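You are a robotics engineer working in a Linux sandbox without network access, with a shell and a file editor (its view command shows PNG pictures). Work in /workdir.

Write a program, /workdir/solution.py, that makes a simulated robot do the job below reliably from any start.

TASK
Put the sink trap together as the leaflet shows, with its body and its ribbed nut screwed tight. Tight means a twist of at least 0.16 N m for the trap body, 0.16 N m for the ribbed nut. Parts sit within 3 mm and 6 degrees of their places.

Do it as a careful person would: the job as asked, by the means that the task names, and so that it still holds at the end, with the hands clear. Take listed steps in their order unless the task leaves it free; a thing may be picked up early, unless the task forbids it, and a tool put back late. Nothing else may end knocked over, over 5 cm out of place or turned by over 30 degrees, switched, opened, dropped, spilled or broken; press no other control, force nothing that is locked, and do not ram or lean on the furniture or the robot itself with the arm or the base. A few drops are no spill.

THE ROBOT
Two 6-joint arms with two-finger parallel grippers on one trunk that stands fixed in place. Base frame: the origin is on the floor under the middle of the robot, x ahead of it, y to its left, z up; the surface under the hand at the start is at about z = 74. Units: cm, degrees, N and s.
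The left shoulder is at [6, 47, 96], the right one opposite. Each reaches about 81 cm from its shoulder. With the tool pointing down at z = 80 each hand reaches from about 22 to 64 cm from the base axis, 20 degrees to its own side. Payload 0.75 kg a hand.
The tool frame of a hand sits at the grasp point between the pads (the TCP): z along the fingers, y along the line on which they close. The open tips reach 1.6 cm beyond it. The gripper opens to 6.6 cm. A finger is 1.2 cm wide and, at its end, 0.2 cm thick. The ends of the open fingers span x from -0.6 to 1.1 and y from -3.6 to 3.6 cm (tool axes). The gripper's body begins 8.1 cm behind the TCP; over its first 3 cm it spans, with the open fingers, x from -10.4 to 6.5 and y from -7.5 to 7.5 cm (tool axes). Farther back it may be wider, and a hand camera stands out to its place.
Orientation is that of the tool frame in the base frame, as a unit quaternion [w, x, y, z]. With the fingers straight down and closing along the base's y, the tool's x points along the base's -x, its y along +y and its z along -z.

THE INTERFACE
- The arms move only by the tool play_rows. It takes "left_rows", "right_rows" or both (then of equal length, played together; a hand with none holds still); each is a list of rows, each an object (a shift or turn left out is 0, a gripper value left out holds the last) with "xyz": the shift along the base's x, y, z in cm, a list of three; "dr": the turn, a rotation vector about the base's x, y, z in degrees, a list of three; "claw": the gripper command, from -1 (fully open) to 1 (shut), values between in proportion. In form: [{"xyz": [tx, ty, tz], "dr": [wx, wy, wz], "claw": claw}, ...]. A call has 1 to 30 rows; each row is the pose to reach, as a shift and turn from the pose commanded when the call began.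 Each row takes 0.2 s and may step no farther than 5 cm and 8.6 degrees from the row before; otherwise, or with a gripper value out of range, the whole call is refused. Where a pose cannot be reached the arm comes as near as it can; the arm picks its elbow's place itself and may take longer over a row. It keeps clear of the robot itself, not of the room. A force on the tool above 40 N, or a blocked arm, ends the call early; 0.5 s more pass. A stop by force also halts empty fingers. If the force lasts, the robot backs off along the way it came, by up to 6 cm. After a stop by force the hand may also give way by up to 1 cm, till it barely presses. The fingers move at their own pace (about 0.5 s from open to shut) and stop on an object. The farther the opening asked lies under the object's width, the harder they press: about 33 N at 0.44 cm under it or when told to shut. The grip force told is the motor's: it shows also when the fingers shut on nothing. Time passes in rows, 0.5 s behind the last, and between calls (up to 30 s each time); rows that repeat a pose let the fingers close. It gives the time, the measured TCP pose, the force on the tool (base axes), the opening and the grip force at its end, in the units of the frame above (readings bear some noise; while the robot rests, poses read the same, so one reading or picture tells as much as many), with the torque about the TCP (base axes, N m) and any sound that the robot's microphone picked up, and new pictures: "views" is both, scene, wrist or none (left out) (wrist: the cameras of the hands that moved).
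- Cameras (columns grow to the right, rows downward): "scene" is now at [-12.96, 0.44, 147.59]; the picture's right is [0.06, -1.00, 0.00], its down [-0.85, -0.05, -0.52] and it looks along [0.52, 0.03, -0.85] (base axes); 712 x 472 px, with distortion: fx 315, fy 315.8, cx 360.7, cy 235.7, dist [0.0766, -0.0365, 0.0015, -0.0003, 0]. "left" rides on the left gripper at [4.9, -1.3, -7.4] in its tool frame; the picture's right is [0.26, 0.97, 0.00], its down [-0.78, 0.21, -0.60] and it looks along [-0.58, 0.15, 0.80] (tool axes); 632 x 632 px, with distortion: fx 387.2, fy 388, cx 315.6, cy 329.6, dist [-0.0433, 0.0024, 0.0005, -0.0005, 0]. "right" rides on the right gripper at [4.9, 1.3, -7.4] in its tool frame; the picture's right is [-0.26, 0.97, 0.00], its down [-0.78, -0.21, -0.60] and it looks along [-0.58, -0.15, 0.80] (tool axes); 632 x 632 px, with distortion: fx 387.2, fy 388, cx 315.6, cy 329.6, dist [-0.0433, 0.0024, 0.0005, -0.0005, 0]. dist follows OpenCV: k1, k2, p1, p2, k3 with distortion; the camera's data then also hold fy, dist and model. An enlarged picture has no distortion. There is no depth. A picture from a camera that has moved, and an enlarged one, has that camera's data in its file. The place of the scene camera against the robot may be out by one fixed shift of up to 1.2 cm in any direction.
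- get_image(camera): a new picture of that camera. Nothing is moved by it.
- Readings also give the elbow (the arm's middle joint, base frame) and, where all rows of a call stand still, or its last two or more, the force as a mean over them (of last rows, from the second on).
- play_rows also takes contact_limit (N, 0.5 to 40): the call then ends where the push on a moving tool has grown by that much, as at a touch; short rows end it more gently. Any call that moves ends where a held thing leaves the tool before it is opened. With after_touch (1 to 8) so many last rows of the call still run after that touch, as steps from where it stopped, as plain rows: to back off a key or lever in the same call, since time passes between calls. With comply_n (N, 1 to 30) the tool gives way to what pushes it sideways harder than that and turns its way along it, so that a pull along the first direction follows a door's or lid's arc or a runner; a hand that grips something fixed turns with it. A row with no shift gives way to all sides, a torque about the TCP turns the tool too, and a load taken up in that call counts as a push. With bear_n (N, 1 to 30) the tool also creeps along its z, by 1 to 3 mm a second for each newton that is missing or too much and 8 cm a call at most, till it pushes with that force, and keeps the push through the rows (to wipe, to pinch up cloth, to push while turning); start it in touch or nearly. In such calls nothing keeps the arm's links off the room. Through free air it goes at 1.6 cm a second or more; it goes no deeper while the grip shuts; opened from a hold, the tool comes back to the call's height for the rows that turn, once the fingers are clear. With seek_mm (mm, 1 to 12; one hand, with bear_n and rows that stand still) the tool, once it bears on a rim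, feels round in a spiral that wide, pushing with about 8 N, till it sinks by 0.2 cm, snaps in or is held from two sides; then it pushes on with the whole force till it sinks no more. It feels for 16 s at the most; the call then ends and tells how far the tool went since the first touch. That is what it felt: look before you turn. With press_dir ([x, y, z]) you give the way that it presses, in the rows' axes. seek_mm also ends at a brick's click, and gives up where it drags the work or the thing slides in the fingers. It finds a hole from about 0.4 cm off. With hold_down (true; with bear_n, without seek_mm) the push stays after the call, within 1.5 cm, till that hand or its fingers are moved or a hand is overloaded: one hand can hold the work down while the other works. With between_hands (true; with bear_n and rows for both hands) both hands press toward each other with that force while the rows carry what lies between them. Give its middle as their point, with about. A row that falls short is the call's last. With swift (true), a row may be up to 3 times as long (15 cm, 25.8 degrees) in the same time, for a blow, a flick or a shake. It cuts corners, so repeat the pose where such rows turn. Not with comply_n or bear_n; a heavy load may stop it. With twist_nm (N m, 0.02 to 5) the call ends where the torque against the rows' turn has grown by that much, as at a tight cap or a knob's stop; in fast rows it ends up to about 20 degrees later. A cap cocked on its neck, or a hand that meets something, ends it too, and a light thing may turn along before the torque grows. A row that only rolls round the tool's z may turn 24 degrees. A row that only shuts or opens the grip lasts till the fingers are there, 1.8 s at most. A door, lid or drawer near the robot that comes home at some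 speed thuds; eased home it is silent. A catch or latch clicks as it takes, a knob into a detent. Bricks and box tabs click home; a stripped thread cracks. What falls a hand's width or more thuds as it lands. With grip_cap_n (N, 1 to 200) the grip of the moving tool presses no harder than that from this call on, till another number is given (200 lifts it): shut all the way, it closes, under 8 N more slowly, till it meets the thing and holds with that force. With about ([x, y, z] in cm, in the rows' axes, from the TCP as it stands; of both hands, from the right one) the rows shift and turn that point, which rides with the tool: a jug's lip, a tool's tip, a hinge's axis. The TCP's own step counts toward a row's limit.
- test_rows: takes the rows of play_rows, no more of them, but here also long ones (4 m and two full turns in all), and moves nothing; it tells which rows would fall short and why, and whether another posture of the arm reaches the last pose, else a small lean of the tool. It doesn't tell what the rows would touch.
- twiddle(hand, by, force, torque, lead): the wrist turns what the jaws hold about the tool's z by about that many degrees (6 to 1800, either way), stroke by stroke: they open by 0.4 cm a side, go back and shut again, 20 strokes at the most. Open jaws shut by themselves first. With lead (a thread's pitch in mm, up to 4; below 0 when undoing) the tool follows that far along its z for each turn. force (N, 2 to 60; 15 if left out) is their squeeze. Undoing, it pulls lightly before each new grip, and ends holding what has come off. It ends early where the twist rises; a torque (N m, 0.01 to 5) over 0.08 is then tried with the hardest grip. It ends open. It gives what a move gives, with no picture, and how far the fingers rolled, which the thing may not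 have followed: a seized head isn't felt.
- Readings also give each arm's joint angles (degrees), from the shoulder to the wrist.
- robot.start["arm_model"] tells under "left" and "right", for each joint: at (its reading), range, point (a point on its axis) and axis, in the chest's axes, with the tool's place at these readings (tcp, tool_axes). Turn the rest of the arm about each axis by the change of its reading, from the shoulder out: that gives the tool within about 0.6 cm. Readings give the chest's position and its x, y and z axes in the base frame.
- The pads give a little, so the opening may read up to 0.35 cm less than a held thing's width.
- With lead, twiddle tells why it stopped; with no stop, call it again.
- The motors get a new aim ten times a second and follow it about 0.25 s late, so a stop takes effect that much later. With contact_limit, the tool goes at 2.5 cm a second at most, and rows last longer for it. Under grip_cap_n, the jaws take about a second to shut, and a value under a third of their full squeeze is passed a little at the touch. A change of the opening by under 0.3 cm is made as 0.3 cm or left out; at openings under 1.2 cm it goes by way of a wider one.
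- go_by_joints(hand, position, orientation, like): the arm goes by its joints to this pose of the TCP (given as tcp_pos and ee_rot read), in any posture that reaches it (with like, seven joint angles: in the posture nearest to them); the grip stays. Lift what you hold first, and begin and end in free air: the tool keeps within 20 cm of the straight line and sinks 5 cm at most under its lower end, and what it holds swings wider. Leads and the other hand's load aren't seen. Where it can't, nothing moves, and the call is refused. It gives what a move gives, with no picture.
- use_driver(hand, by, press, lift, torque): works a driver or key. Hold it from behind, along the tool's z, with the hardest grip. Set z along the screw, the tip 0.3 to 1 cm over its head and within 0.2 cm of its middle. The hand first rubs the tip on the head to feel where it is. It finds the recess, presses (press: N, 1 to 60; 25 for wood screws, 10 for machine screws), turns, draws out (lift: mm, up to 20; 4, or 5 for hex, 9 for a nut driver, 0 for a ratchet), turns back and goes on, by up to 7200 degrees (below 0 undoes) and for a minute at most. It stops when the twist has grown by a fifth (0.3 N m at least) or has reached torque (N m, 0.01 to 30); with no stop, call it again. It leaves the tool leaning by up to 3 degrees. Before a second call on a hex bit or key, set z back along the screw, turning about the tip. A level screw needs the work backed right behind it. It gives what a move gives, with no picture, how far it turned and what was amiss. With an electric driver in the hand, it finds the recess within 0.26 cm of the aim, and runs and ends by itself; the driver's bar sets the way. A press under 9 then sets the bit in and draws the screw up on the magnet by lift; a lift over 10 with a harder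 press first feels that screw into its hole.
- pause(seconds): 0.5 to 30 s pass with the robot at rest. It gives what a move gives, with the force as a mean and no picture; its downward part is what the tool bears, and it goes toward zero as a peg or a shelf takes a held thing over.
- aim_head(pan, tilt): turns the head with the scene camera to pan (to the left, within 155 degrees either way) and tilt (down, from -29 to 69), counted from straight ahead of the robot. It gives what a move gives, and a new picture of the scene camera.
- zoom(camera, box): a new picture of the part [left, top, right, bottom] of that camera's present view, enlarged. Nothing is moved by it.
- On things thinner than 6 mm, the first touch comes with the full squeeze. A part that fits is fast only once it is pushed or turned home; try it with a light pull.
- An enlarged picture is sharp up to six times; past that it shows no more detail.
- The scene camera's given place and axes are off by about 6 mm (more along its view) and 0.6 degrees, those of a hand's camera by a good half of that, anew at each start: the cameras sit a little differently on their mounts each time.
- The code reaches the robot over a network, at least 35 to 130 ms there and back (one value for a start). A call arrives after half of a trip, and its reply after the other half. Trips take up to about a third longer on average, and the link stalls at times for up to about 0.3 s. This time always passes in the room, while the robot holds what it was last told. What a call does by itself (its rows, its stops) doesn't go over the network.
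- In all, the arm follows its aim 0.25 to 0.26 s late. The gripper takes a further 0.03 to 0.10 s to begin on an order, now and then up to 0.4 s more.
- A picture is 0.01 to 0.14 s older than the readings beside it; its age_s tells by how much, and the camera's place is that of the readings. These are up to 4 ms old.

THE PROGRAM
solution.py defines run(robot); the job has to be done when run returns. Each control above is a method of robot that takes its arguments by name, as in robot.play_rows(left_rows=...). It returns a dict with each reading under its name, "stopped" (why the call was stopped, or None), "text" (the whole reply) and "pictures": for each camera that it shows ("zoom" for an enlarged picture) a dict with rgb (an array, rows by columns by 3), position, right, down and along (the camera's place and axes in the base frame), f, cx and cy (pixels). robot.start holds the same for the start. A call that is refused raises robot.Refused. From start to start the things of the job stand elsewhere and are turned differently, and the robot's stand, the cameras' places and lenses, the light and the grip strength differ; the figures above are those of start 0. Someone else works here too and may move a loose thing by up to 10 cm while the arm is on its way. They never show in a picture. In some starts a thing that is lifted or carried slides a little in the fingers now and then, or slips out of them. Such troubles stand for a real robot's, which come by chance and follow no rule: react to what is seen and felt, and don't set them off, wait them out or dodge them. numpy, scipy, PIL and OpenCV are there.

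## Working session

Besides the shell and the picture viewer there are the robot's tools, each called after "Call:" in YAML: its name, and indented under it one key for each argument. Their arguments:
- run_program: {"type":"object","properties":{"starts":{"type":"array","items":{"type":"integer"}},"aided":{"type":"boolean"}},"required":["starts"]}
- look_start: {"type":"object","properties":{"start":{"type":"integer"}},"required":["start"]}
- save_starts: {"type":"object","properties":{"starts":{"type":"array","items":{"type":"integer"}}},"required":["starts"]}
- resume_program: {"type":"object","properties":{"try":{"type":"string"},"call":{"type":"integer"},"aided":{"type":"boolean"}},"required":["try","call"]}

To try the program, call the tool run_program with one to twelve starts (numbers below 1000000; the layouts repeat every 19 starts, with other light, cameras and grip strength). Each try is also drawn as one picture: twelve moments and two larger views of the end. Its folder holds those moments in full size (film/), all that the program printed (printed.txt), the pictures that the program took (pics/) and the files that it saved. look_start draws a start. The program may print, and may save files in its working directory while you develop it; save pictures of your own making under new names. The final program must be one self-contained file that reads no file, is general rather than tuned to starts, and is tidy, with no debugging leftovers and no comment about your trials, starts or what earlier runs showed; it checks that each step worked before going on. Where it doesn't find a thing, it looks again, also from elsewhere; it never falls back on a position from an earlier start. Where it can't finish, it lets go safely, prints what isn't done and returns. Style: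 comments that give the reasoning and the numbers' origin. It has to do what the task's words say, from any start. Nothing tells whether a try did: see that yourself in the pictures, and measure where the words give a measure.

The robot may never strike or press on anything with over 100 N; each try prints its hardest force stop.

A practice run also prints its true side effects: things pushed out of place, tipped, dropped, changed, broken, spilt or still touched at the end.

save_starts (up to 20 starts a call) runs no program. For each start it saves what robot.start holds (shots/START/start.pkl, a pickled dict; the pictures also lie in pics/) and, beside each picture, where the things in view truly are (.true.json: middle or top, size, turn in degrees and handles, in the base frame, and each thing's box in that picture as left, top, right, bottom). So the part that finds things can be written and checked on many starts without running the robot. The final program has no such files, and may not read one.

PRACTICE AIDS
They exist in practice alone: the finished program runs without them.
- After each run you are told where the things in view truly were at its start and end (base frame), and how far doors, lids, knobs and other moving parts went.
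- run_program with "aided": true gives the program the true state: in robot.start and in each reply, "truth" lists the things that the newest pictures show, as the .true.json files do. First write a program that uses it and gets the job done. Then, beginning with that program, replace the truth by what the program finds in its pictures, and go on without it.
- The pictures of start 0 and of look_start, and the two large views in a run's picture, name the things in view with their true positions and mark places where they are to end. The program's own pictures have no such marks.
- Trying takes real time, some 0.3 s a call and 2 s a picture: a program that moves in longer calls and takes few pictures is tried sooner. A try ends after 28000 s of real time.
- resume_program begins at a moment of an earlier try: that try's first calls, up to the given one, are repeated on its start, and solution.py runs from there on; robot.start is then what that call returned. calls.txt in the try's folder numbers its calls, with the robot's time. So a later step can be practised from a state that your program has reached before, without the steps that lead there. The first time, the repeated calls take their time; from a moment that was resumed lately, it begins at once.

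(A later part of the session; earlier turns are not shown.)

```bash
cd /workdir && cat src/f_world.py src/d_belief.py
```

```text
# ------------------------------------------------------------------------------------------
# The workplace: where things are, from the pictures.
# ------------------------------------------------------------------------------------------
TABLE, BOARD, BOARD_SIZE = 74.0, 74.8, np.array([32.0, 86.0])       # the board is 8 mm thick
BARS = 0.8                      # the rings lie on two bars each, this high
# The parts' tints less the board's, and how far they stray with the light and the view.
WHITE, BLACK = (0.05, 0.35, -0.02), (-0.85, 0.25, -0.02)
TINTS = {BOWL: WHITE, BASKET: (-0.7, 0.07, 0.23), SEAL: BLACK, BODY: (0.25, 0.35, -0.02),
         PIPE: (-0.15, 0.27, -0.02), WASHER: (-0.4, 1.15, -0.16), NUT: WHITE, SOCKET: WHITE,
         GRID: (-0.3, 0.37, -0.02), STOPPER: BLACK}
TINT_SPREAD = np.array([0.4, 0.25, 0.1])


def attitudes(shape):
    """The ways in which a part can rest on a flat top, each with whether its bearing matters."""
    ways = [(np.eye(3), shape is BODY)]
    if shape in (BOWL, NUT, SOCKET, GRID):
        ways.append((pitch(180), False))
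    if shape is BODY:       # on its side it rolls by 11 degrees either way, till the outlet bears
        ways += [(turn([90 * way, 0, 0]) @ yaw(-11 * way), True) for way in (1, -1)]
        ways.append((pitch(25.3), True))        # propped on its rim and the outlet's end
    elif shape not in (SEAL, WASHER, GRID):     # a tapered one lies with its axis off the level
        ways.append((pitch(90 - {BASKET: 3, SOCKET: 11, STOPPER: -19}.get(shape, 0)), True))
    return ways


def resting(shape, axes, middle, level=BOARD):
    """The pose of a part with these axes, its middle over a place and its lowest point on a level."""
    place = np.r_[middle[:2], 0] - axes @ shape.middle
    return pose([*place[:2], level - (shape.skin @ axes[2]).min()], axes)


def tint_misfit(tint, expected):
    return np.square((tint - expected) / TINT_SPREAD).sum(-1)


def various(entries, count):
    """The first of some (merit, thing, view), but no more than three at one place."""
    kept = []
    for entry in entries:
        if len(kept) < count and sum(length(entry[1].middle - other[1].middle) < 3 for other in kept) < 3:
            kept.append(entry)
    return kept


class World:
    def __init__(self, robot):
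        self.robot, self.belief = robot, Belief()
        self.arms = [Arm(robot, side, self.belief) for side in ("left", "right")]
        for arm, other in zip(self.arms, self.arms[::-1]):
            arm.other = other
            # The task gives the mounts' errors: some 3 mm and 0.3 degrees.
            arm.camera = self.belief.add(Camera(arm.side, robot.start["pictures"][arm.side], arm),
                                         [0.3, 0.3, 0.4, 0.3, 0.3, 0.3])
            arm.fingers = self.belief.add(Part(FINGERS[1], fingers_at(WIDEST), arm), 0.0)
        picture = robot.aim_head(pan=0, tilt=50)["pictures"]["scene"]
        self.scene = self.belief.add(Camera("scene", picture), [1.0, 1.0, 1.0, 0.7, 0.7, 0.7])
        self.parts = {shape: self.belief.add(Part(shape), 0.0) for shape in PARTS}
        self.board = None       # its near right and far left corners
        self.bars = []          # points on the bars that the rings lie on
        self.site = None        # where the trap is built
        self.prepared = False   # whether the arms' errors have been learnt
        self.combed = 0         # how often the hands' cameras have searched the board

    def picture(self, camera, points=None):
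        """A new view from a camera: all of it, or enlarged round some points."""
        wide = camera.wide
        if points is None:
            view = View(self.robot.get_image(camera=camera.name)["pictures"][camera.name])
        else:
            wide.pose = camera.pose
            pixels, size = wide.project(points), np.array([wide.width, wide.height])
            low, high = np.clip(pixels.min(0), 0, size), np.clip(pixels.max(0), 0, size)
            half = size * np.clip(((high - low) / size).max(), 1 / 6, 1) / 2
            middle = np.clip((low + high) / 2, half, size - half)
            frame = np.r_[middle - half, middle + half].astype(int).tolist()
            view = View(self.robot.zoom(camera=camera.name, box=frame)["pictures"]["zoom"])
        view.camera, view.pose = camera, camera.pose
        return view

    def in_the_way(self, camera, part):
        """All that may hide a part from a camera."""
        things = [other.thing() for other in self.parts.values() if other.found and other is not part]
        for arm in self.arms:
            things.append(Thing(fingers_at(arm.width), arm.pose))
            if camera is not arm.camera:
                things.append(Thing([(PALM, np.eye(4))], arm.pose))
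        return things

    def doubt(self, camera, part):
        """How the part's pose against the camera hangs on the belief, its covariance, and what
        the edges' noise doesn't cover: the models' sizes tell the distance to 0.5 % only."""
        middle, size = apply(part.pose, part.pivot), len(self.belief.cov)
        slope, sight = part.slope(middle, size) - camera.slope(middle, size), middle - camera.pose[:3, 3]
        floor = np.diag(np.square([0.01] * 3 + [0.3] * 3))
        floor[:3, :3] += 0.005 ** 2 * np.outer(sight, sight)
        return slope, slope @ self.belief.cov @ slope.T, floor

    def fit(self, view, part):
        """A part's outline laid on a view's edges near where it is believed to be; None where too
        little of it would show to tell."""
        view.pose, thing = view.camera.pose, part.thing()
        others = self.in_the_way(view.camera, part)
        if thing.outline(view, others)[3].sum() < 6:
            return None
        _, doubt, floor = self.doubt(view.camera, part)
        locate(view, thing, others, 2.5 * doubt + 9 * floor)
        return thing

    def measure(self, view, part, match=0.4):
        """Learn from a part's fit.  Returns whether it is there, or None if the view can't tell.
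        A true fit has 50 to 90 % of its outline on edges, the bare board gives under 20 %."""
        thing = self.fit(view, part)
        return thing and bool(thing.match > match and thing.seen > 5 and self.learn(view, part, thing))

    def measure_from(self, guesses, spread, views, part):
        """Measure a part anew from the best of several guesses of its pose on its carrier."""
        def merit(guess):
            part.local = guess
            things = [self.fit(view, part) for view in views]
            return sum((thing.match - 0.3) * thing.seen for thing in things if thing)
        self.belief.forget(part, spread)
        part.local = max(guesses, key=merit) if len(guesses) > 1 else guesses[0]
        return any([self.measure(view, part) for view in views])

    def learn(self, view, part, thing):
        """The filter's update by a fit, unless that lies too far from what was expected."""
        normal, pull = thing.evidence
        normal = normal + 1e-6 * np.eye(6)
        fit, total = inverse(view.pose) @ thing.pose, np.zeros(len(self.belief.cov))
        for _ in range(3):      # the first errors are several degrees, so the update is iterated
            view.pose = view.camera.pose
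            slope, doubt, floor = self.doubt(view.camera, part)
            evidence = pull + normal @ (part.thing().motion_to(view.pose @ fit) + slope @ total)
            blend = np.linalg.inv(np.eye(6) + normal @ (doubt + floor))
            surprise = np.linalg.solve(normal, evidence) @ blend @ evidence
            if surprise > 40 and not total.any():       # chance gives some 6, hardly ever 25
                return False
            gain = self.belief.cov @ slope.T @ blend
            self.belief.nudge(gain @ evidence - total)
            total = gain @ evidence
        cov = self.belief.cov - gain @ normal @ slope @ self.belief.cov
        self.belief.cov = (cov + cov.T) / 2
        return True

    def find_board(self):
        """The board is the rectangle of its size that is bluest inside its rim against outside."""
        view = self.picture(self.scene)
        ground = np.stack(np.meshgrid(np.arange(10, 90, 0.5), np.arange(-70, 70, 0.5), [BOARD],
                                      indexing="ij"), -1)[:, :, 0]
        pixels = view.project(ground.reshape(-1, 3)).reshape(*ground.shape[:2], 2).astype(np.float32)
        colour = np.log(cv2.remap(view.rgb, pixels, None, cv2.INTER_LINEAR) + 10.0)
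        sizes = [(2 * BOARD_SIZE[::-1] + more).astype(int) for more in (-7, 1, 9)]      # bands of 2 cm
        sums = [cv2.boxFilter(colour[..., 2] - colour[..., 0], -1, size.tolist(), normalize=False)
                for size in sizes]
        inside, outside = np.diff(sums, axis=0) / np.diff(np.prod(sizes, axis=1))[:, None, None]
        best = np.unravel_index(np.argmax(inside - outside), inside.shape)
        if (inside - outside)[best] < 0.1:      # the board gives about 0.3
            raise Trouble("the board isn't to be seen")
        self.board = ground[best][:2] + np.outer([-0.5, 0.5], BOARD_SIZE)

    def level(self, points, margin=0.0):
        """The height of what lies under some points: the board, taken wider by margin, or the table."""
        over = np.all((points[..., :2] > self.board[0] - margin) & (points[..., :2] < self.board[1] + margin), -1)
        return np.where(over, BOARD, TABLE)

    def places(self, step, margin):
        """Points step apart all over the board and a margin round it."""
        xs, ys = (np.linspace(low - margin, high + margin, int((high - low + 2 * margin) / step) + 2)
                  for low, high in self.board.T)
        return np.array([(x, y, BOARD) for x in xs for y in ys])

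    def tiles(self):
        """Four enlarged views that cover the board, and overlap by more than any part's size."""
        x, y = self.board.mean(0)
        return [self.picture(self.scene, np.array([(x + dx, y + along + dy, z) for dy in (-17, 17)
                                                   for dx, z in ((-21, TABLE), (21, TABLE + 6))]))
                for along in (-33, -11, 11, 33)]

    def trap(self):
        return [part for part in self.parts.values() if part.fitted]

    def lose(self, part):
        """A part isn't where it was, and so neither is what it carried."""
        part.found, part.fitted, part.carrier, part.tight = False, False, None, 0.0
        for other in self.parts.values():
            if other.carrier is part:
                self.lose(other)

    def with_riders(self, part):
        """A part, and for the bowl all that is fitted to it."""
        return self.trap() if part.shape is BOWL and part.fitted else [part]

    def riders(self, part):
        return [(other.shape, inverse(part.pose) @ other.pose) for other in self.with_riders(part)]

    def tipped(self, shape, place):
        """The axes of a part that stands half over the board's edge near a place, if one is near."""
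        beyond = np.r_[self.board[0] - place[:2], place[:2] - self.board[1]]
        angle = np.degrees(np.arcsin(min((BOARD - TABLE) / shape.radius, 0.4)))
        return [turn(angle * heading(270 + 90 * side)) for side in np.flatnonzero(np.abs(beyond) < 6)]

    def candidates(self, views, part, margin):
        """The likeliest poses of a part, or of the trap so far, on the board or within a margin."""
        shape, members = part.shape, self.riders(part)
        ways = [(np.eye(3), self.parts[BODY].fitted)] if len(members) > 1 else attitudes(shape)
        ways = [[yaw(angle) @ axes for angle in range(0, 360, 15 if matters else 360)] for axes, matters in ways]
        # An outline keeps its form over a sixth of the distance from the camera.
        step = min(np.linalg.norm(self.places(4, 0) - views[0].place, axis=1)) / 6
        rough = [[] for _ in range(len(ways) + 1)]
        for place in self.places(step, margin):
            view = min(views, key=lambda view: view.off_middle(place))
            level = self.level(place, 2.5) + BARS / 2 * (shape in RINGS)
            starts = [(kind, resting(shape, axes, place, level)) for kind, way in enumerate(ways) for axes in way]
            starts += [(-1, resting(shape, axes, place, TABLE)) for axes in self.tipped(shape, place)]
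            # At under 7 pixels to the cm, the rims of a part run together.
            for kind, start in starts if view.off_middle(place) < 1 and view.scale(place) > 7 else ():
                thing = Thing(members, start)
                for merit, move in slide_search(view, thing, (), 0.6 * step, rough=True):
                    moved = view.on_level(view.project(apply(move, thing.middle)), thing.middle[2])[0]
                    if self.level(moved, margin + 3) == BOARD and (kind >= 0 or self.level(moved, -2.5) < BOARD):
                        rough[kind].append((merit, Thing(members, pose(moved - thing.middle) @ start), view))
        board = {view: view.tint(self.places(2, -1)) for view in views}

        def merit_of(match, thing, view):
            return match - 0.1 * tint_misfit(view.tint(thing.face(view)) - board[view], TINTS[shape])
        for kind, entries in enumerate(rough):
            entries = various(sorted(entries, key=lambda entry: -entry[0]), 40)
            for _, thing, _ in various(sorted(entries, key=lambda entry: -merit_of(*entry)), 12):
                view, start = min(views, key=lambda view: view.off_middle(thing.middle)), thing.pose
                others = [other for other in self.in_the_way(view.camera, part) if other.may_hide(view.place, thing)]
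                settle(view, thing, others, start, np.diag(np.square(self.spread(part, start))),
                       reaches=(0.5, 0.3, 0.2, 0.12, 0.07, 0.05))
                # The plainest account is preferred: a part that stands, and as it was guessed to.
                # Long edges, as the board's, fit a lying part's sides but not its ends.
                strained = 0.05 * (kind > 0 and shape is not BODY) + 0.004 * abs(lean(thing.pose) - lean(start))
                strained += 0.1 * sum(length((thing.middle - wrong)[:2]) < 6 for wrong in part.denied)
                if (thing.seen > 8 and self.level(thing.middle, margin) == BOARD
                        and view.shows(view.project(skin(members, thing.pose))).mean() > 0.8):
                    yield merit_of((thing.match + thing.least_match) / 2, thing, view) - strained, part, thing, view

    def spread(self, part, at):
        """How well a part's pose is known from its resting on something alone."""
        low = apply(at, part.shape.skin)
        low = low[low[:, 2] < low[:, 2].min() + 1]
        # The scene camera may be out by 1.5 cm, and a part that is over the board's edge tips.
        if (self.level(low, -1.0) < self.level(low, 2.5)).any():
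            return 3, 3, 0.5, 10, 10, 10
        if part.shape in RINGS:         # it may be on its bars or beside them
            return 3, 3, 0.4, 3, 3, 1
        return (3, 3, 0.02, 0.1, 0.1, 10) if abs(at[2, 2]) > 0.99 else (3, 3, 0.1, 3, 3, 10)

    def search(self, views, parts, margin=2.0):
        """Find some parts anywhere.  The fits that account for the most outline come first, and
        what they hide or stand on is no longer open to the others."""
        for part in self.trap():
            part.found = self.parts[BOWL].found
        # A white part on the white table is fainter than any other part's edges, so those go.
        for view in views if parts else ():
            view.blank([skin([member], thing.pose) for thing in self.in_the_way(view.camera, None)
                        for member in thing.members])
        fits = [fit for part in parts for fit in self.candidates(views, part, margin) if fit[0] > 0.25]
        for part in parts:
            part.hint = None
        for merit, part, thing, view in sorted(fits, key=lambda fit: (0.2 - fit[0]) * np.sqrt(fit[2].seen)):
            others = self.in_the_way(view.camera, part)
            if (part.found or part.hint is not None or len(thing.face(view, others)) < 0.5 * len(thing.face(view))
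                    or any(gap(other.members, other.pose, skin(thing.members, thing.pose)) < -0.4 for other in others)):
                continue
            if merit < 0.4:     # wrong fits come to 0.35, and so may a true one on the white table
                part.hint = thing.middle
                continue
            spread = self.spread(part, thing.pose)
            locate(view, thing, others, np.diag(np.minimum(spread, [0.5] * 3 + [5] * 3) ** 2))
            part.local, part.finder = thing.pose, view.camera
            if spread[3] < 1:
                part.local = resting(part.shape, upright(thing.pose)[:3, :3], thing.middle, self.level(thing.middle))
            self.belief.forget(part, spread)
            part.found = self.learn(view, part, thing)
        for part in self.trap():
            part.found = self.parts[BOWL].found


# ------------------------------------------------------------------------------------------
# Knowing: one Kalman filter holds the errors of the arms and cameras and the parts' poses.
# ------------------------------------------------------------------------------------------
class Belief:
    """The joint covariance of items that have six numbers each and can be nudged."""

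    def __init__(self):
        self.items = []
        self.cov = np.zeros((0, 0))

    def add(self, item, spread):
        item.slot = slice(len(self.cov), len(self.cov) + 6)
        self.items.append(item)
        self.cov = np.pad(self.cov, (0, 6))
        self.loosen(item, spread)
        return item

    def loosen(self, item, spread, hinge=None):
        """Add doubt; that of a frame's turn is about the hinge, a point in its carrier's frame."""
        root = np.diag(spread * np.ones(6))
        if hinge is not None:
            root[:3, 3:] = np.radians(np.cross(root[3:, 3:], apply(item.local, item.pivot) - hinge)).T
        self.cov[item.slot, item.slot] += root @ root.T

    def forget(self, item, spread, hinge=None):
        self.cov[item.slot] = self.cov[:, item.slot] = 0
        self.loosen(item, spread, hinge)

    def nudge(self, change):
        for item in self.items:
            item.nudge(change[item.slot])

    def copy(self):
        return self.cov.copy(), [dict(vars(item)) for item in self.items]

    def revert(self, copy):
        self.cov = copy[0].copy()
        for item, state in zip(self.items, copy[1]):
            vars(item).update(state)


class Angles:
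    """One number for each joint of an arm."""

    def __init__(self, value=0.0):
        self.value = np.full(6, value)

    def nudge(self, change):
        self.value = self.value + change


class Frame:
    """A pose in the base frame or, with a carrier, in that arm's tool frame.  Its six numbers
    are a shift along these axes and a turn about the pivot."""

    def __init__(self, local, pivot=(0, 0, 0), carrier=None):
        self.local, self.pivot, self.carrier = local, pivot, carrier

    @property
    def pose(self):
        return self.carrier.pose @ self.local if self.carrier else self.local

    def nudge(self, change):
        self.local = about(apply(self.local, self.pivot), change[3:], change[:3]) @ self.local

    def slope(self, point, size):
        """How a point that rides on this frame shifts and turns with each number of the belief."""
        result = self.carrier.slope(point, size) if self.carrier else np.zeros((6, size))
        axes = self.carrier.pose[:3, :3] if self.carrier else np.eye(3)
        lever = point - apply(self.pose, self.pivot)
        result[:, self.slot] = np.block([[axes, np.radians(np.cross(axes.T, lever)).T],
                                         [np.zeros((3, 3)), axes]])
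        return result


class Camera(Frame):
    """The pose that comes with a picture is only the first guess: its error changes with the
    wrist's roll, while the joint angles and a learnt mount give the pose to 0.2 mm."""

    def __init__(self, name, picture, carrier=None):
        self.name, self.wide = name, View(picture)
        super().__init__(inverse(carrier.pose) @ self.wide.pose if carrier else self.wide.pose, carrier=carrier)


class Part(Frame):
    def __init__(self, shape, members=None, carrier=None):
        super().__init__(np.eye(4), shape.middle, carrier)
        self.shape, self.members = shape, members or [(shape, np.eye(4))]
        self.found = False          # whether its pose is known at all
        self.finder = None          # the camera that found it
        self.hint = None            # where a fit was too poor to go by, but worth a close look
        self.denied = []            # places at which a close look didn't bear it out
        self.gripped = []           # the tool's axes in the tries to take it
        self.sought = False         # whether the hands' cameras have searched for it in vain
        self.shifted = False        # whether it has been moved out of the way
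        self.fitted = False         # whether it is in its place in the trap
        self.tight = 0.0            # the twist with which it is screwed down

    def thing(self):
        return Thing(self.members, self.pose)
```

```bash
cd /workdir && cat src/a_geom.py src/b_shapes.py; cat x5.py rec.py build.py
```

```text
import collections
import contextlib
import itertools

import cv2
import numpy as np
from scipy.spatial import ConvexHull
from scipy.spatial.transform import Rotation


class Trouble(Exception):
    """A step didn't work out."""


# ------------------------------------------------------------------------------------------
# Geometry.  Lengths are in cm, angles in degrees, poses are 4 x 4 matrices in the base frame.
# ------------------------------------------------------------------------------------------
UP = np.array([0.0, 0.0, 1.0])
DOWN = np.diag([-1.0, 1.0, -1.0])       # the tool's axes with the fingers straight down


def turn(vector):
    """The rotation matrix of a rotation vector in degrees."""
    return cv2.Rodrigues(np.radians(np.array(vector, float)))[0]


def turn_of(matrix):
    """The rotation vector, in degrees, of a rotation matrix."""
    return np.degrees(Rotation.from_matrix(matrix).as_rotvec())


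def yaw(angle):
    return turn([0, 0, angle])


def pitch(angle):
    return turn([0, angle, 0])


def pose(place=(0, 0, 0), axes=None):
    result = np.eye(4)
    result[:3, 3] = place
    if axes is not None:
        result[:3, :3] = axes
    return result


def inverse(frame):
    return pose(-frame[:3, :3].T @ frame[:3, 3], frame[:3, :3].T)


def apply(frame, points):
    return np.asarray(points, float) @ frame[:3, :3].T + frame[:3, 3]


def about(point, vector, shift=(0, 0, 0)):
    """The motion that turns about a point and then shifts."""
    axes = turn(vector)
    return pose(np.asarray(point) - axes @ point + shift, axes)


def length(vector):
    return float(np.linalg.norm(vector))


def unit(vector):
    return np.asarray(vector, float) / max(length(vector), 1e-12)


def swing(start, end):
    """The shortest rotation vector that takes one direction into another."""
    normal = np.cross(start, end)
    return unit(normal) * np.degrees(np.arctan2(length(normal), np.dot(start, end)))


def lean(frame):
    """By how many degrees a frame's z leans from the vertical."""
    return length(swing(frame[:3, 2], UP))


def upright(frame):
    """The nearest frame whose z is vertical, up or down."""
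    return about(frame[:3, 3], swing(frame[:3, 2], UP * np.sign(frame[2, 2]))) @ frame


def bearing(vector):
    return float(np.degrees(np.arctan2(vector[1], vector[0])))


def heading(angle):
    return np.array([np.cos(np.radians(angle)), np.sin(np.radians(angle)), 0.0])


def wrap(angle):
    return (angle + 180.0) % 360.0 - 180.0


# ------------------------------------------------------------------------------------------
# The parts.  Each is made of turned solids, given by their section (radius, height).
# ------------------------------------------------------------------------------------------
class Lathe:
    """A solid of revolution about its z; the section runs anticlockwise round the material."""

    def __init__(self, section, frame=None, faint=()):
        self.frame = np.eye(4) if frame is None else frame
        self.start = np.array(section, float)
        self.end = np.roll(self.start, -1, 0)
        along = self.end - self.start
        self.normal = along[:, ::-1] * [1, -1] / np.linalg.norm(along, axis=1)[:, None]
        self.faint = faint          # corners that show no line unless they are the silhouette
        self.radius, (self.low, self.high) = self.start[:, 0].max(), np.sort(self.start[:, 1])[[0, -1]]

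    def edges(self, eye, step):
        """Points, tangents and weights of the rims and silhouettes as seen from eye."""
        away, side = np.hypot(eye[0], eye[1]), np.arctan2(eye[1], eye[0])
        points, tangents, weights = [], [], []
        for i, ((r, z), (r2, z2), normal) in enumerate(zip(self.start, self.end, self.normal)):
            if r > 0.05:
                angle = side + np.linspace(0, 2 * np.pi, int(2 * np.pi * r / step) + 8, endpoint=False)
                facing = [n[0] * (away * np.cos(angle - side) - r) + n[1] * (eye[2] - z) > 0
                          for n in (self.normal[i - 1], normal)]
                sharp = self.normal[i - 1] @ normal < 0.9 and i not in self.faint
                weight = np.where(facing[0] ^ facing[1], 1.0, 0.6 * (facing[0] & sharp))
                angle, weight = angle[weight > 0], weight[weight > 0]
                cos, sin = np.cos(angle), np.sin(angle)
                points.append(np.stack([r * cos, r * sin, np.full(len(cos), z)], 1))
                tangents.append(np.stack([-sin, cos, 0 * cos], 1))
                weights.append(weight)
            if normal[0] > 0.2:
                cos = (r - normal[1] * (eye[2] - z) / normal[0]) / max(away, 1e-6)
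                size = np.hypot(r2 - r, z2 - z)
                count = int(round(size / step))
                for angle in (side + np.arccos(cos) * np.array([-1, 1]) if abs(cos) < 1 and count else ()):
                    a, b = (np.array([q * np.cos(angle), q * np.sin(angle), h]) for q, h in ((r, z), (r2, z2)))
                    points.append(a + (np.arange(count)[:, None] + 0.5) / count * (b - a))
                    tangents.append(np.tile((b - a) / size, (count, 1)))
                    weights.append(np.ones(count))
        return np.concatenate(points), np.concatenate(tangents), np.concatenate(weights)

    def hides(self, eye, points):
        """Which points have this solid between themselves and the eye."""
        ray = eye - points
        ray /= np.linalg.norm(ray, axis=1)[:, None]
        # The solid is taken 0.1 mm thinner, so that it doesn't hide its own silhouette.
        (r0, z0), (r1, z1) = (self.start - 0.01 * self.normal).T, (self.end - 0.01 * self.normal).T
        p2 = (points[:, :2] ** 2).sum(1)[:, None]
        pd = (points[:, :2] * ray[:, :2]).sum(1)[:, None]
        d2 = (ray[:, :2] ** 2).sum(1)[:, None]
        pz, dz = points[:, 2:], ray[:, 2:]
        flat = np.abs(z1 - z0) < 1e-6
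        with np.errstate(all="ignore"):
            t = (z0[flat] - pz) / dz
            radius = np.sqrt(p2 + 2 * t * pd + t * t * d2)
            hidden = ((t > 0.04) & ((radius - r0[flat]) * (radius - r1[flat]) < 0)).any(1)
            r0, z0, r1, z1 = r0[~flat], z0[~flat], r1[~flat], z1[~flat]
            slope = (r1 - r0) / (z1 - z0)
            here, grows = r0 + slope * (pz - z0), slope * dz
            a, b, c = d2 - grows ** 2, pd - here * grows, p2 - here ** 2
            root = np.sqrt(b * b - a * c)
            for t in ((-b - root) / a, (-b + root) / a):
                z = pz + t * dz
                hidden |= ((t > 0.04) & ((z - z0) * (z - z1) < 0)).any(1)
        return hidden

    def distance(self, points):
        """From each point to the cylinder round the solid."""
        return np.maximum(np.hypot(points[:, 0], points[:, 1]) - self.radius,
                          np.maximum(self.low - points[:, 2], points[:, 2] - self.high))

    def skin(self):
        """Points about 1 cm apart on the surface."""
        points = []
        for a, b in zip(self.start, self.end):
            for r, z in np.linspace(a, b, int(length(b - a)) + 1, endpoint=False):
                points += [r * heading(angle) + z * UP for angle in np.arange(0, 360, 360 / int(6 * r + 1))]
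        return np.array(points)


class Block:
    """The convex hull of some corners; lines are those of its edges that show as straight ones."""

    def __init__(self, corners, lines=()):
        self.frame = np.eye(4)
        self.corners = np.array(corners, float)
        self.hull = ConvexHull(self.corners)
        self.planes = np.unique(self.hull.equations.round(6), axis=0)
        self.lines = lines
        self.radius, self.high = 0.0, 0.0

    def edges(self, eye, step):
        points, tangents = [np.zeros((0, 3))], [np.zeros((0, 3))]
        for first, second in self.lines:
            a, b = self.corners[first], self.corners[second]
            count = int(length(b - a) / step) + 1
            points.append(a + (np.arange(count)[:, None] + 0.5) / count * (b - a))
            tangents.append(np.tile(unit(b - a), (count, 1)))
        points = np.concatenate(points)
        return points, np.concatenate(tangents), np.ones(len(points))

    def hides(self, eye, points):
        """Clip each line of sight by the faces, taken 0.1 mm farther in: does a piece remain?"""
        here = points @ self.planes[:, :3].T + self.planes[:, 3] + 0.01
        there = self.planes[:, :3] @ eye + self.planes[:, 3] + 0.01
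        with np.errstate(all="ignore"):
            crossing = here / (here - there)
        enters = np.where(here > 0, np.where(there < here, crossing, np.inf), 0).max(1)
        leaves = np.where((there > 0) & (here <= 0), crossing, 1).min(1)
        return enters < leaves

    def distance(self, points):
        return (points @ self.planes[:, :3].T + self.planes[:, 3]).max(1)

    def skin(self):
        points = []
        for a, b, c in self.corners[self.hull.simplices]:
            count = int(max(length(b - a), length(c - a), length(c - b)) / 1.5) + 1
            points += [a + (i * (b - a) + j * (c - a)) / count
                       for i in range(count + 1) for j in range(count + 1 - i)]
        points = np.array(points)
        kept = np.unique(np.round(points / 1.2), axis=0, return_index=True)[1]
        return np.r_[self.corners, points[kept]]


def box(xs, ys, zs):
    return Block([(x, y, z) for x in xs for y in ys for z in zs])


class Shape:
    def __init__(self, name, *solids):
        self.name, self.solids = name, solids
        self.radius, self.height = solids[0].radius, solids[0].high
        self.middle = np.array([0, 0, self.height / 2])
        self.skin = np.concatenate([apply(solid.frame, solid.skin()) for solid in solids])
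        self.centre = (self.skin.min(0) + self.skin.max(0)) / 2        # of the ball round it
        self.size = np.linalg.norm(self.skin - self.centre, axis=1).max()


# The sections were measured by fitting them to enlarged pictures of each part.
OUTLET_HEIGHT, OUTLET_REACH = 3.2, 5.8
BOWL = Shape("bowl", Lathe([(0, 0), (2.77, 0), (2.9, 0.18), (2.9, 4.2), (2.5, 4.2), (2.5, 5.4),
                            (2.4, 5.6), (2.2, 5.6), (2.2, 0.35), (0, 0.35)], faint=(4, 5, 8)))
BASKET = Shape("basket", Lathe([(0, 0), (1.88, 0), (2.1, 4.3), (1.9, 4.3), (1.7, 0.25), (0.5, 0.25),
                                (0.5, 6.7), (0.36, 6.8), (0, 6.8)], faint=(4, 5)))
SEAL = Shape("seal", Lathe([(2.63, 0), (2.84, 0), (2.9, 0.07), (2.9, 0.32), (2.84, 0.4), (2.63, 0.4),
                            (2.56, 0.32), (2.56, 0.07)], faint=range(8)))
BODY = Shape("body", Lathe([(2.66, 0), (2.95, 0), (2.95, 5.2), (2.6, 5.8), (1.97, 5.8), (1.97, 7.94),
                            (1.92, 8), (1.65, 8), (1.65, 5.25), (2.66, 5.25)], faint=(5, 8, 9)),
             Lathe([(1.54, 2.7), (1.7, 2.7), (1.7, 4.8), (1.85, 4.8), (1.85, OUTLET_REACH),
                    (1.54, OUTLET_REACH)], pose([0, 0, OUTLET_HEIGHT], pitch(90)), faint=(0, 1, 2)))
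PIPE = Shape("pipe", Lathe([(1.3, 0), (1.6, 0), (1.6, 8.5), (1.3, 8.5)]))
WASHER = Shape("washer", Lathe([(1.72, 0), (1.9, 0), (1.95, 0.08), (1.95, 0.5), (1.9, 0.6), (1.72, 0.6),
                                (1.64, 0.5), (1.64, 0.08)], faint=range(8)))
NUT = Shape("nut", Lathe([(2.1, 0), (2.46, 0), (2.46, 2.2), (1.66, 2.2), (1.66, 1.92), (2.1, 1.92)]))
SOCKET = Shape("socket", Lathe([(1.7, 0), (2, 0), (2, 2.08), (2.5, 2.08), (2.8, 4), (2.22, 4), (2.1, 3.85),
                                (2.1, 2.1), (1.3, 2.1), (1.3, 1.8), (1.7, 1.8)], faint=(6,)))
GRID = Shape("grid", Lathe([(0, 0), (1.9, 0), (2, 0.3), (2, 1.58), (3, 1.58), (2.9, 1.8), (1.9, 1.8),
                            (1.77, 1.62), (1.77, 0.25), (0, 0.25)], faint=(7,)))
STOPPER = Shape("stopper", Lathe([(0, 0), (1.55, 0), (1.7, 0.8), (1.6, 1), (0.45, 1), (0.45, 1.9),
                                  (0.9, 2.18), (0.9, 3.1), (0.6, 3.3), (0, 3.3)], faint=(2, 4)))
PARTS = (BOWL, BASKET, SEAL, BODY, PIPE, WASHER, NUT, SOCKET, GRID, STOPPER)     # the leaflet's order
RINGS = (SEAL, WASHER)


def finger(side):
    """A finger in the tool frame with the hand shut, as fitted to the hand cameras' pictures."""
    blade = [(0.9, 0, 1.45), (-0.07, 0, 1.45), (0.9, 0.2, 1.45), (-0.07, 0.2, 1.45),
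             (-2.37, 0.63, -5), (2.22, 0.63, -5), (2.22, 2.95, -5), (-2.37, 2.95, -5)]
    knuckle = [(x, y, z) for y in (0.63, 3.3) for x, z in
               ((1.8, -3.9), (2.85, -5), (2.8, -5.8), (2.2, -8.1), (-2.4, -8.1), (-2.4, -5))]
    return Shape("finger", Block(np.multiply(blade, [1, side, 1]), lines=((0, 1), (1, 4), (2, 6))),
                 Block(np.multiply(knuckle, [1, side, 1])))


FINGERS = {side: finger(side) for side in (-1, 1)}
# The rail, the camera in use, the housing opposite it, and the motor up to the wrist.
PALM = Shape("palm", box((-3, 3), (-7.5, 7.5), (-11, -7.5)), box((3, 6.5), (-3, 3), (-11, -7)),
             box((-12, -3), (-3, 3), (-14, -8.1)), box((-4, 4), (-4.5, 4.5), (-22, -11)))
WIDEST = 6.6


def fingers_at(width):
    return [(FINGERS[side], pose([0, side * width / 2, 0])) for side in (-1, 1)]
# dev only: recovery test. The hand lets go of its load in mid-carry.
_sub=[]; _count=collections.Counter(); _rng=[]; _due=[None]
TRIES=12; DROPS=3
GROUPS=[(BOWL,BASKET,SEAL,BODY),(PIPE,WASHER,NUT),(SOCKET,GRID,STOPPER)]
_ltd=Job.left_to_do
def _left(self):
    if not _sub:
        seed=int(abs(self.robot.start['left_tcp_pos'][0]*1000+self.robot.start['pictures']['scene']['f']*77777+self.robot.start['pictures']['left']['f']*7777))
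        _rng.append(np.random.default_rng(seed)); _sub.extend(GROUPS[_rng[0].choice(3,p=[.4,.3,.3])]); LOG('group',[s.name for s in _sub])
    return [s for s in _ltd(self) if PARTS.index(s[2].shape)<=PARTS.index(_sub[-1]) and not (s[2].shape is _sub[-1] and s[0].startswith('screw'))]
Job.left_to_do=_left
@_wrap(Hands,'go')
def _(old,self,arm,tool,**k):
    s=arm.load and arm.load.shape
    if s in _sub and _count[s]<(1 if s is BOWL else DROPS) and not arm.load.fitted: _count[s]+=1; _due[0]=arm
    old(self,arm,tool,**k)
@_wrap(Arm,'play')
def _(old,self,rows,**k):
    if _due[0] is not self: return old(self,rows,**k)
    _due[0]=None; n=int(_rng[0].integers(2,max(min(len(rows),20),3)))
    claw=float(np.clip(1-2*(self.width+1.2)/WIDEST,-1,1))
    old(self,rows[:n]+[dict(r,claw=claw) for r in rows[n:n+3]] if rows[n:] else rows+[dict(rows[-1],claw=claw)]*3)
    self.settle(); self.open_to(0.); self.stopped='let go'; LOG('  DROP',self.robot.n,self.load.shape.name,'row',n,'of',len(rows),self.load.pose[:3,3])
@_wrap(Hands,'survey')
def _(old,self):
    old(self)
    if _count:
        part=self.left_to_do()[0][2]; t=self.robot.truth.get(part.shape.name)
        LOG('  LIES',self.robot.n,part.shape.name,tr(self,part.shape.name),'trap',self.parts[BOWL].pose[:2,3],'believed',part.found and (part.thing().middle,round(lean(part.pose))),'missing',[p.shape.name for p in self.missing()])
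@_wrap(Job,'bare')
def _(old,self,above,part):
    b=old(self,above,part); LOG('  bare',part.shape.name,b); return b
# ---- dev only: recorder / checkpoints / logging
import pickle, os, glob, io, traceback, time as _time
np.set_printoptions(precision=2,suppress=True,linewidth=220)
DRAW=False; TROUBLED=False
def LOG(*a): print(*a,file=open('out.txt','a'))
class Rec:
    def __init__(s,robot):
        s.r=robot; s.start=robot.start; s.Refused=robot.Refused; s.log=[]; s.truth={}; s.n=0; s.t=0; s.fmax=0; s.keep('start',{},robot.start)
    def keep(s,name,kw,r):
        c=dict(r); c['pictures']={k:{a:b for a,b in p.items() if a!='rgb'} for k,p in r.get('pictures',{}).items()}; c.pop('text',None)
        s.log.append((name,kw,c)); s.t=r.get('time_s',s.t)
        for t in r.get('truth') or []: s.truth[t['name'].split()[-1]]=dict(t,n=s.n)
        for l in (r.get('text') or '').split('\n'):
            if any(w in l for w in ('sound','heard','thud','crack','click')) or (l.startswith('stopped') and 'torque grew' not in l): LOG('  !!',s.n,name,l[:200])
    def __getattr__(s,name):
        def call(**kw):
            s.n+=1
            try: r=getattr(s.r,name)(**kw)
            except s.Refused as e: LOG('  !! refused',s.n,name,str(e)[:300]); raise
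            s.keep(name,kw,r); return r
        return call
    def save(s): pickle.dump(s.log,open('log.pkl','wb'))
def _named():
    d={k:v for k,v in globals().items() if isinstance(v,(Shape,type))}
    d['F1'],d['F-1']=FINGERS[1],FINGERS[-1]; return d
def dump(W,what,name):
    ids={id(v):k for k,v in _named().items() if not isinstance(v,type) or v.__module__==World.__module__}; ids[id(W.robot)]='robot'
    class P(pickle.Pickler):
        def persistent_id(s,o): return ids.get(id(o))
        def reducer_override(s,o):
            if id(type(o)) in ids and not isinstance(o,type):
                d=dict(o.__dict__)
                if isinstance(o,View): d['_edges']={}; d['_layers']={}; d['rgb']=None
                return object.__new__,(type(o),),d
            return NotImplemented
    P(open(name,'wb')).dump(what)
def undump(name,robot):
    d=_named(); d['robot']=robot
    class U(pickle.Unpickler):
        def persistent_load(s,k): return d[k]
    return U(open(name,'rb')).load()
def checkpoint(W,label):
    W.arms[0].call(W.robot.pause,seconds=0.5)
    r=W.robot; key='%.2f_%.2f_%.2f'%(r.t,*r.log[-1][2]['left_tcp_pos'][:2])
    dump(W,(W,r.truth,r.n),f'state_{key}.pkl'); LOG('== %s  t %.1f n %d (call %d)'%(label,r.t,r.n,len(r.log)-1))
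def restore(robot):
    if not robot.start.get('time_s'): return None
    key='%.2f_%.2f_%.2f'%(robot.start['time_s'],*robot.start['left_tcp_pos'][:2]); fs=sorted(glob.glob(f'/workdir/runs/*/state_{key}.pkl'))
    if not fs: fs=sorted(glob.glob('/workdir/runs/*/state_%.2f_*.pkl'%robot.start['time_s']))
    W,T,n=undump(fs[-1],robot); robot.truth={**T,**robot.truth}; robot.n=n
    for a in W.arms: a.note(robot.start)
    return W
def tr(W,*names):
    return ' '.join('%s%s t%d z%.1f%s'%(n[:4],t['centre'][:2],t['tilt'],t['foot_top_z'][0],'' if W.robot.n-t['n']<4 else '?') for n in names for t in [W.robot.truth.get(n)] if t)
def _wrap(cls,name):
    def deco(f):
        old=getattr(cls,name); setattr(cls,name,lambda self,*a,**k: f(old,self,*a,**k))
    return deco
@_wrap(World,'fit')
def _(old,self,view,part):
    t=old(self,view,part); self._fit=t and (t.match,t.seen); return t
@_wrap(World,'measure')
def _(old,self,view,part,**k):
    before=part.pose; ok=old(self,view,part,**k); d=Thing(part.members,before).motion_to(part.pose)
    LOG('     m',self.robot.n,view.camera.name,part.shape.name,{True:'+',False:'-',None:'?'}[ok],'%.2f/%.0f'%(self._fit or (0,0)),d[:3],'rot %.1f lean %.1f'%(length(d[3:]),lean(part.pose)),part.pose[:3,3])
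    view.pose=view.camera.pose
    if DRAW or ok is False:
        im=cv2.cvtColor(view.rgb,cv2.COLOR_RGB2BGR)
        for u,v in part.thing().outline(view,self.in_the_way(view.camera,part))[1]: cv2.circle(im,(int(u*8),int(v*8)),6,(0,0,255),-1,16,3)
        cv2.imwrite('m%04d_%s_%s.jpg'%(self.robot.n,view.camera.name,part.shape.name),im)
    return ok
@_wrap(World,'search')
def _(old,self,views,parts,**k):
    old(self,views,parts,**k)
    if parts: LOG('  search',self.robot.n,*['%s%s l%.0f'%(p.shape.name[:4],p.pose[:2,3],lean(p.pose)) if p.found else '**'+p.shape.name for p in parts])
@_wrap(Arm,'shift')
def _(old,self,steps,**k):
    old(self,steps,**k)
    if getattr(self,'_goal',None) is not None:
        self._trace.append('%.0f,%.0f,%.0f(%.0f|%.0f)'%(*(100*(self._goal[0]-apply(self.pose,self._goal[1]))@yaw(self.angles[0])),100*self.behind(),self.force[2]))
@_wrap(Arm,'glide')
def _(old,self,goal,point,**k):
    self._goal=(goal,point); self._trace=['%.0f,%.0f,%.0f(|%.0f)'%(*(100*(goal-apply(self.pose,point))@yaw(self.angles[0])),self.force[2])]
    ok=old(self,goal,point,**k); self._goal=None
    LOG('    glide',self.robot.n,ok,*self._trace); return ok
@_wrap(Hands,'pick')
def _(old,self,part,plan):
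    g=plan.grip; LOG('  pick',part.shape.name,plan.arm.side,'cost %.1f slant %.0f'%(plan.cost,-np.degrees(np.arctan2(g[2,0],-g[2,2]))),'q',plan.arm.solve(part.pose@g).round(0),'->',plan.arm.solve(plan.goal@g).round(0),plan.goal[:3,3],tr(self,part.shape.name))
    old(self,part,plan); LOG('  held',self.robot.n,plan.arm.width,'lean %.1f'%lean(part.pose),tr(self,part.shape.name))
@_wrap(Job,'aim')
def _(old,self,arm,**k):
    old(self,arm,**k); p=arm.load; s=self.support(p); rel=inverse(s.pose)@p.pose
    LOG('   aim',self.robot.n,rel[:3,3]@s.pose[:3,:3].T@yaw(arm.angles[0]),'lean %.1f'%lean(rel),tr(self,p.shape.name,s.shape.name))
@_wrap(Job,'inspect')
def _(old,self,part,cameras,*a,**k):
    dump(self,(self,part,cameras,len(self.robot.log)),'insp_%04d_%s.pkl'%(self.robot.n,part.shape.name))
    old(self,part,cameras,*a,**k); LOG('  inspect',self.robot.n,part.shape.name,part.found,part.fitted,part.local[:3,3],'lean %.1f'%lean(part.local),tr(self,part.shape.name,self.support(part).shape.name))
@_wrap(Job,'stroke')
def _(old,self,arm,part,way):
    k=len(self.robot.log); t=old(self,arm,part,way)
    LOG('  stroke',self.robot.n,way,'%.2f'%t,*['%.0f:%.2f/%.0f'%(c[arm.side+'_joint angles'][6],-Rotation.from_quat(np.roll(c[arm.side+'_ee_rot'],-1)).as_matrix()[:,2]@c[arm.side+'_torque'],length(c[arm.side+'_force'])) for _,_,c in self.robot.log[k:]]); return t
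@_wrap(Job,'advance')
def _(old,self,troubled):
    checkpoint(self,self.left_to_do()[0][0]+(' (again)' if troubled else ''))
    try: old(self,troubled)
    except Trouble as e: LOG('  TROUBLE',self.robot.n,e); raise
    except Exception: LOG('  TROUBLE (bug)',traceback.format_exc()); raise
@_wrap(Job,'prepare')
def _(old,self):
    old(self); LOG('  board',self.board.mean(0),tr(self,'board'),*[a.offset.value for a in self.arms])
    LOG('  errors',*['%s%s'%(s.name[:3],(p.pose[:2,3]-self.robot.truth[s.name]['centre'][:2]).round(1)) for s,p in self.parts.items() if s.name in self.robot.truth and s is not BODY])
_Job=Job
def run(robot):
    robot=Rec(robot); t0=_time.time()
    try:
        job=restore(robot) or Job(robot); job.work()
        print('left:',[n for n,_,_ in job.left_to_do()][:1],'twists',[round(job.parts[s].tight,2) for s in THREADS],'calls',robot.n,'t',robot.t,'real %.0f'%(_time.time()-t0))
    except Exception: LOG(traceback.format_exc()); print(traceback.format_exc()[-600:])
    finally: robot.save()
import sys,glob
# python3 build.py [devfile]  -> solution.py
src=''.join(open(f).read() for f in sorted(glob.glob('/workdir/src/*.py')))
for f in sys.argv[1:]: src+='\n\n'+open(f).read()
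open('/workdir/solution.py','w').write(src)
compile(src,'solution.py','exec'); print(len(src.split('\n')),'lines')
```

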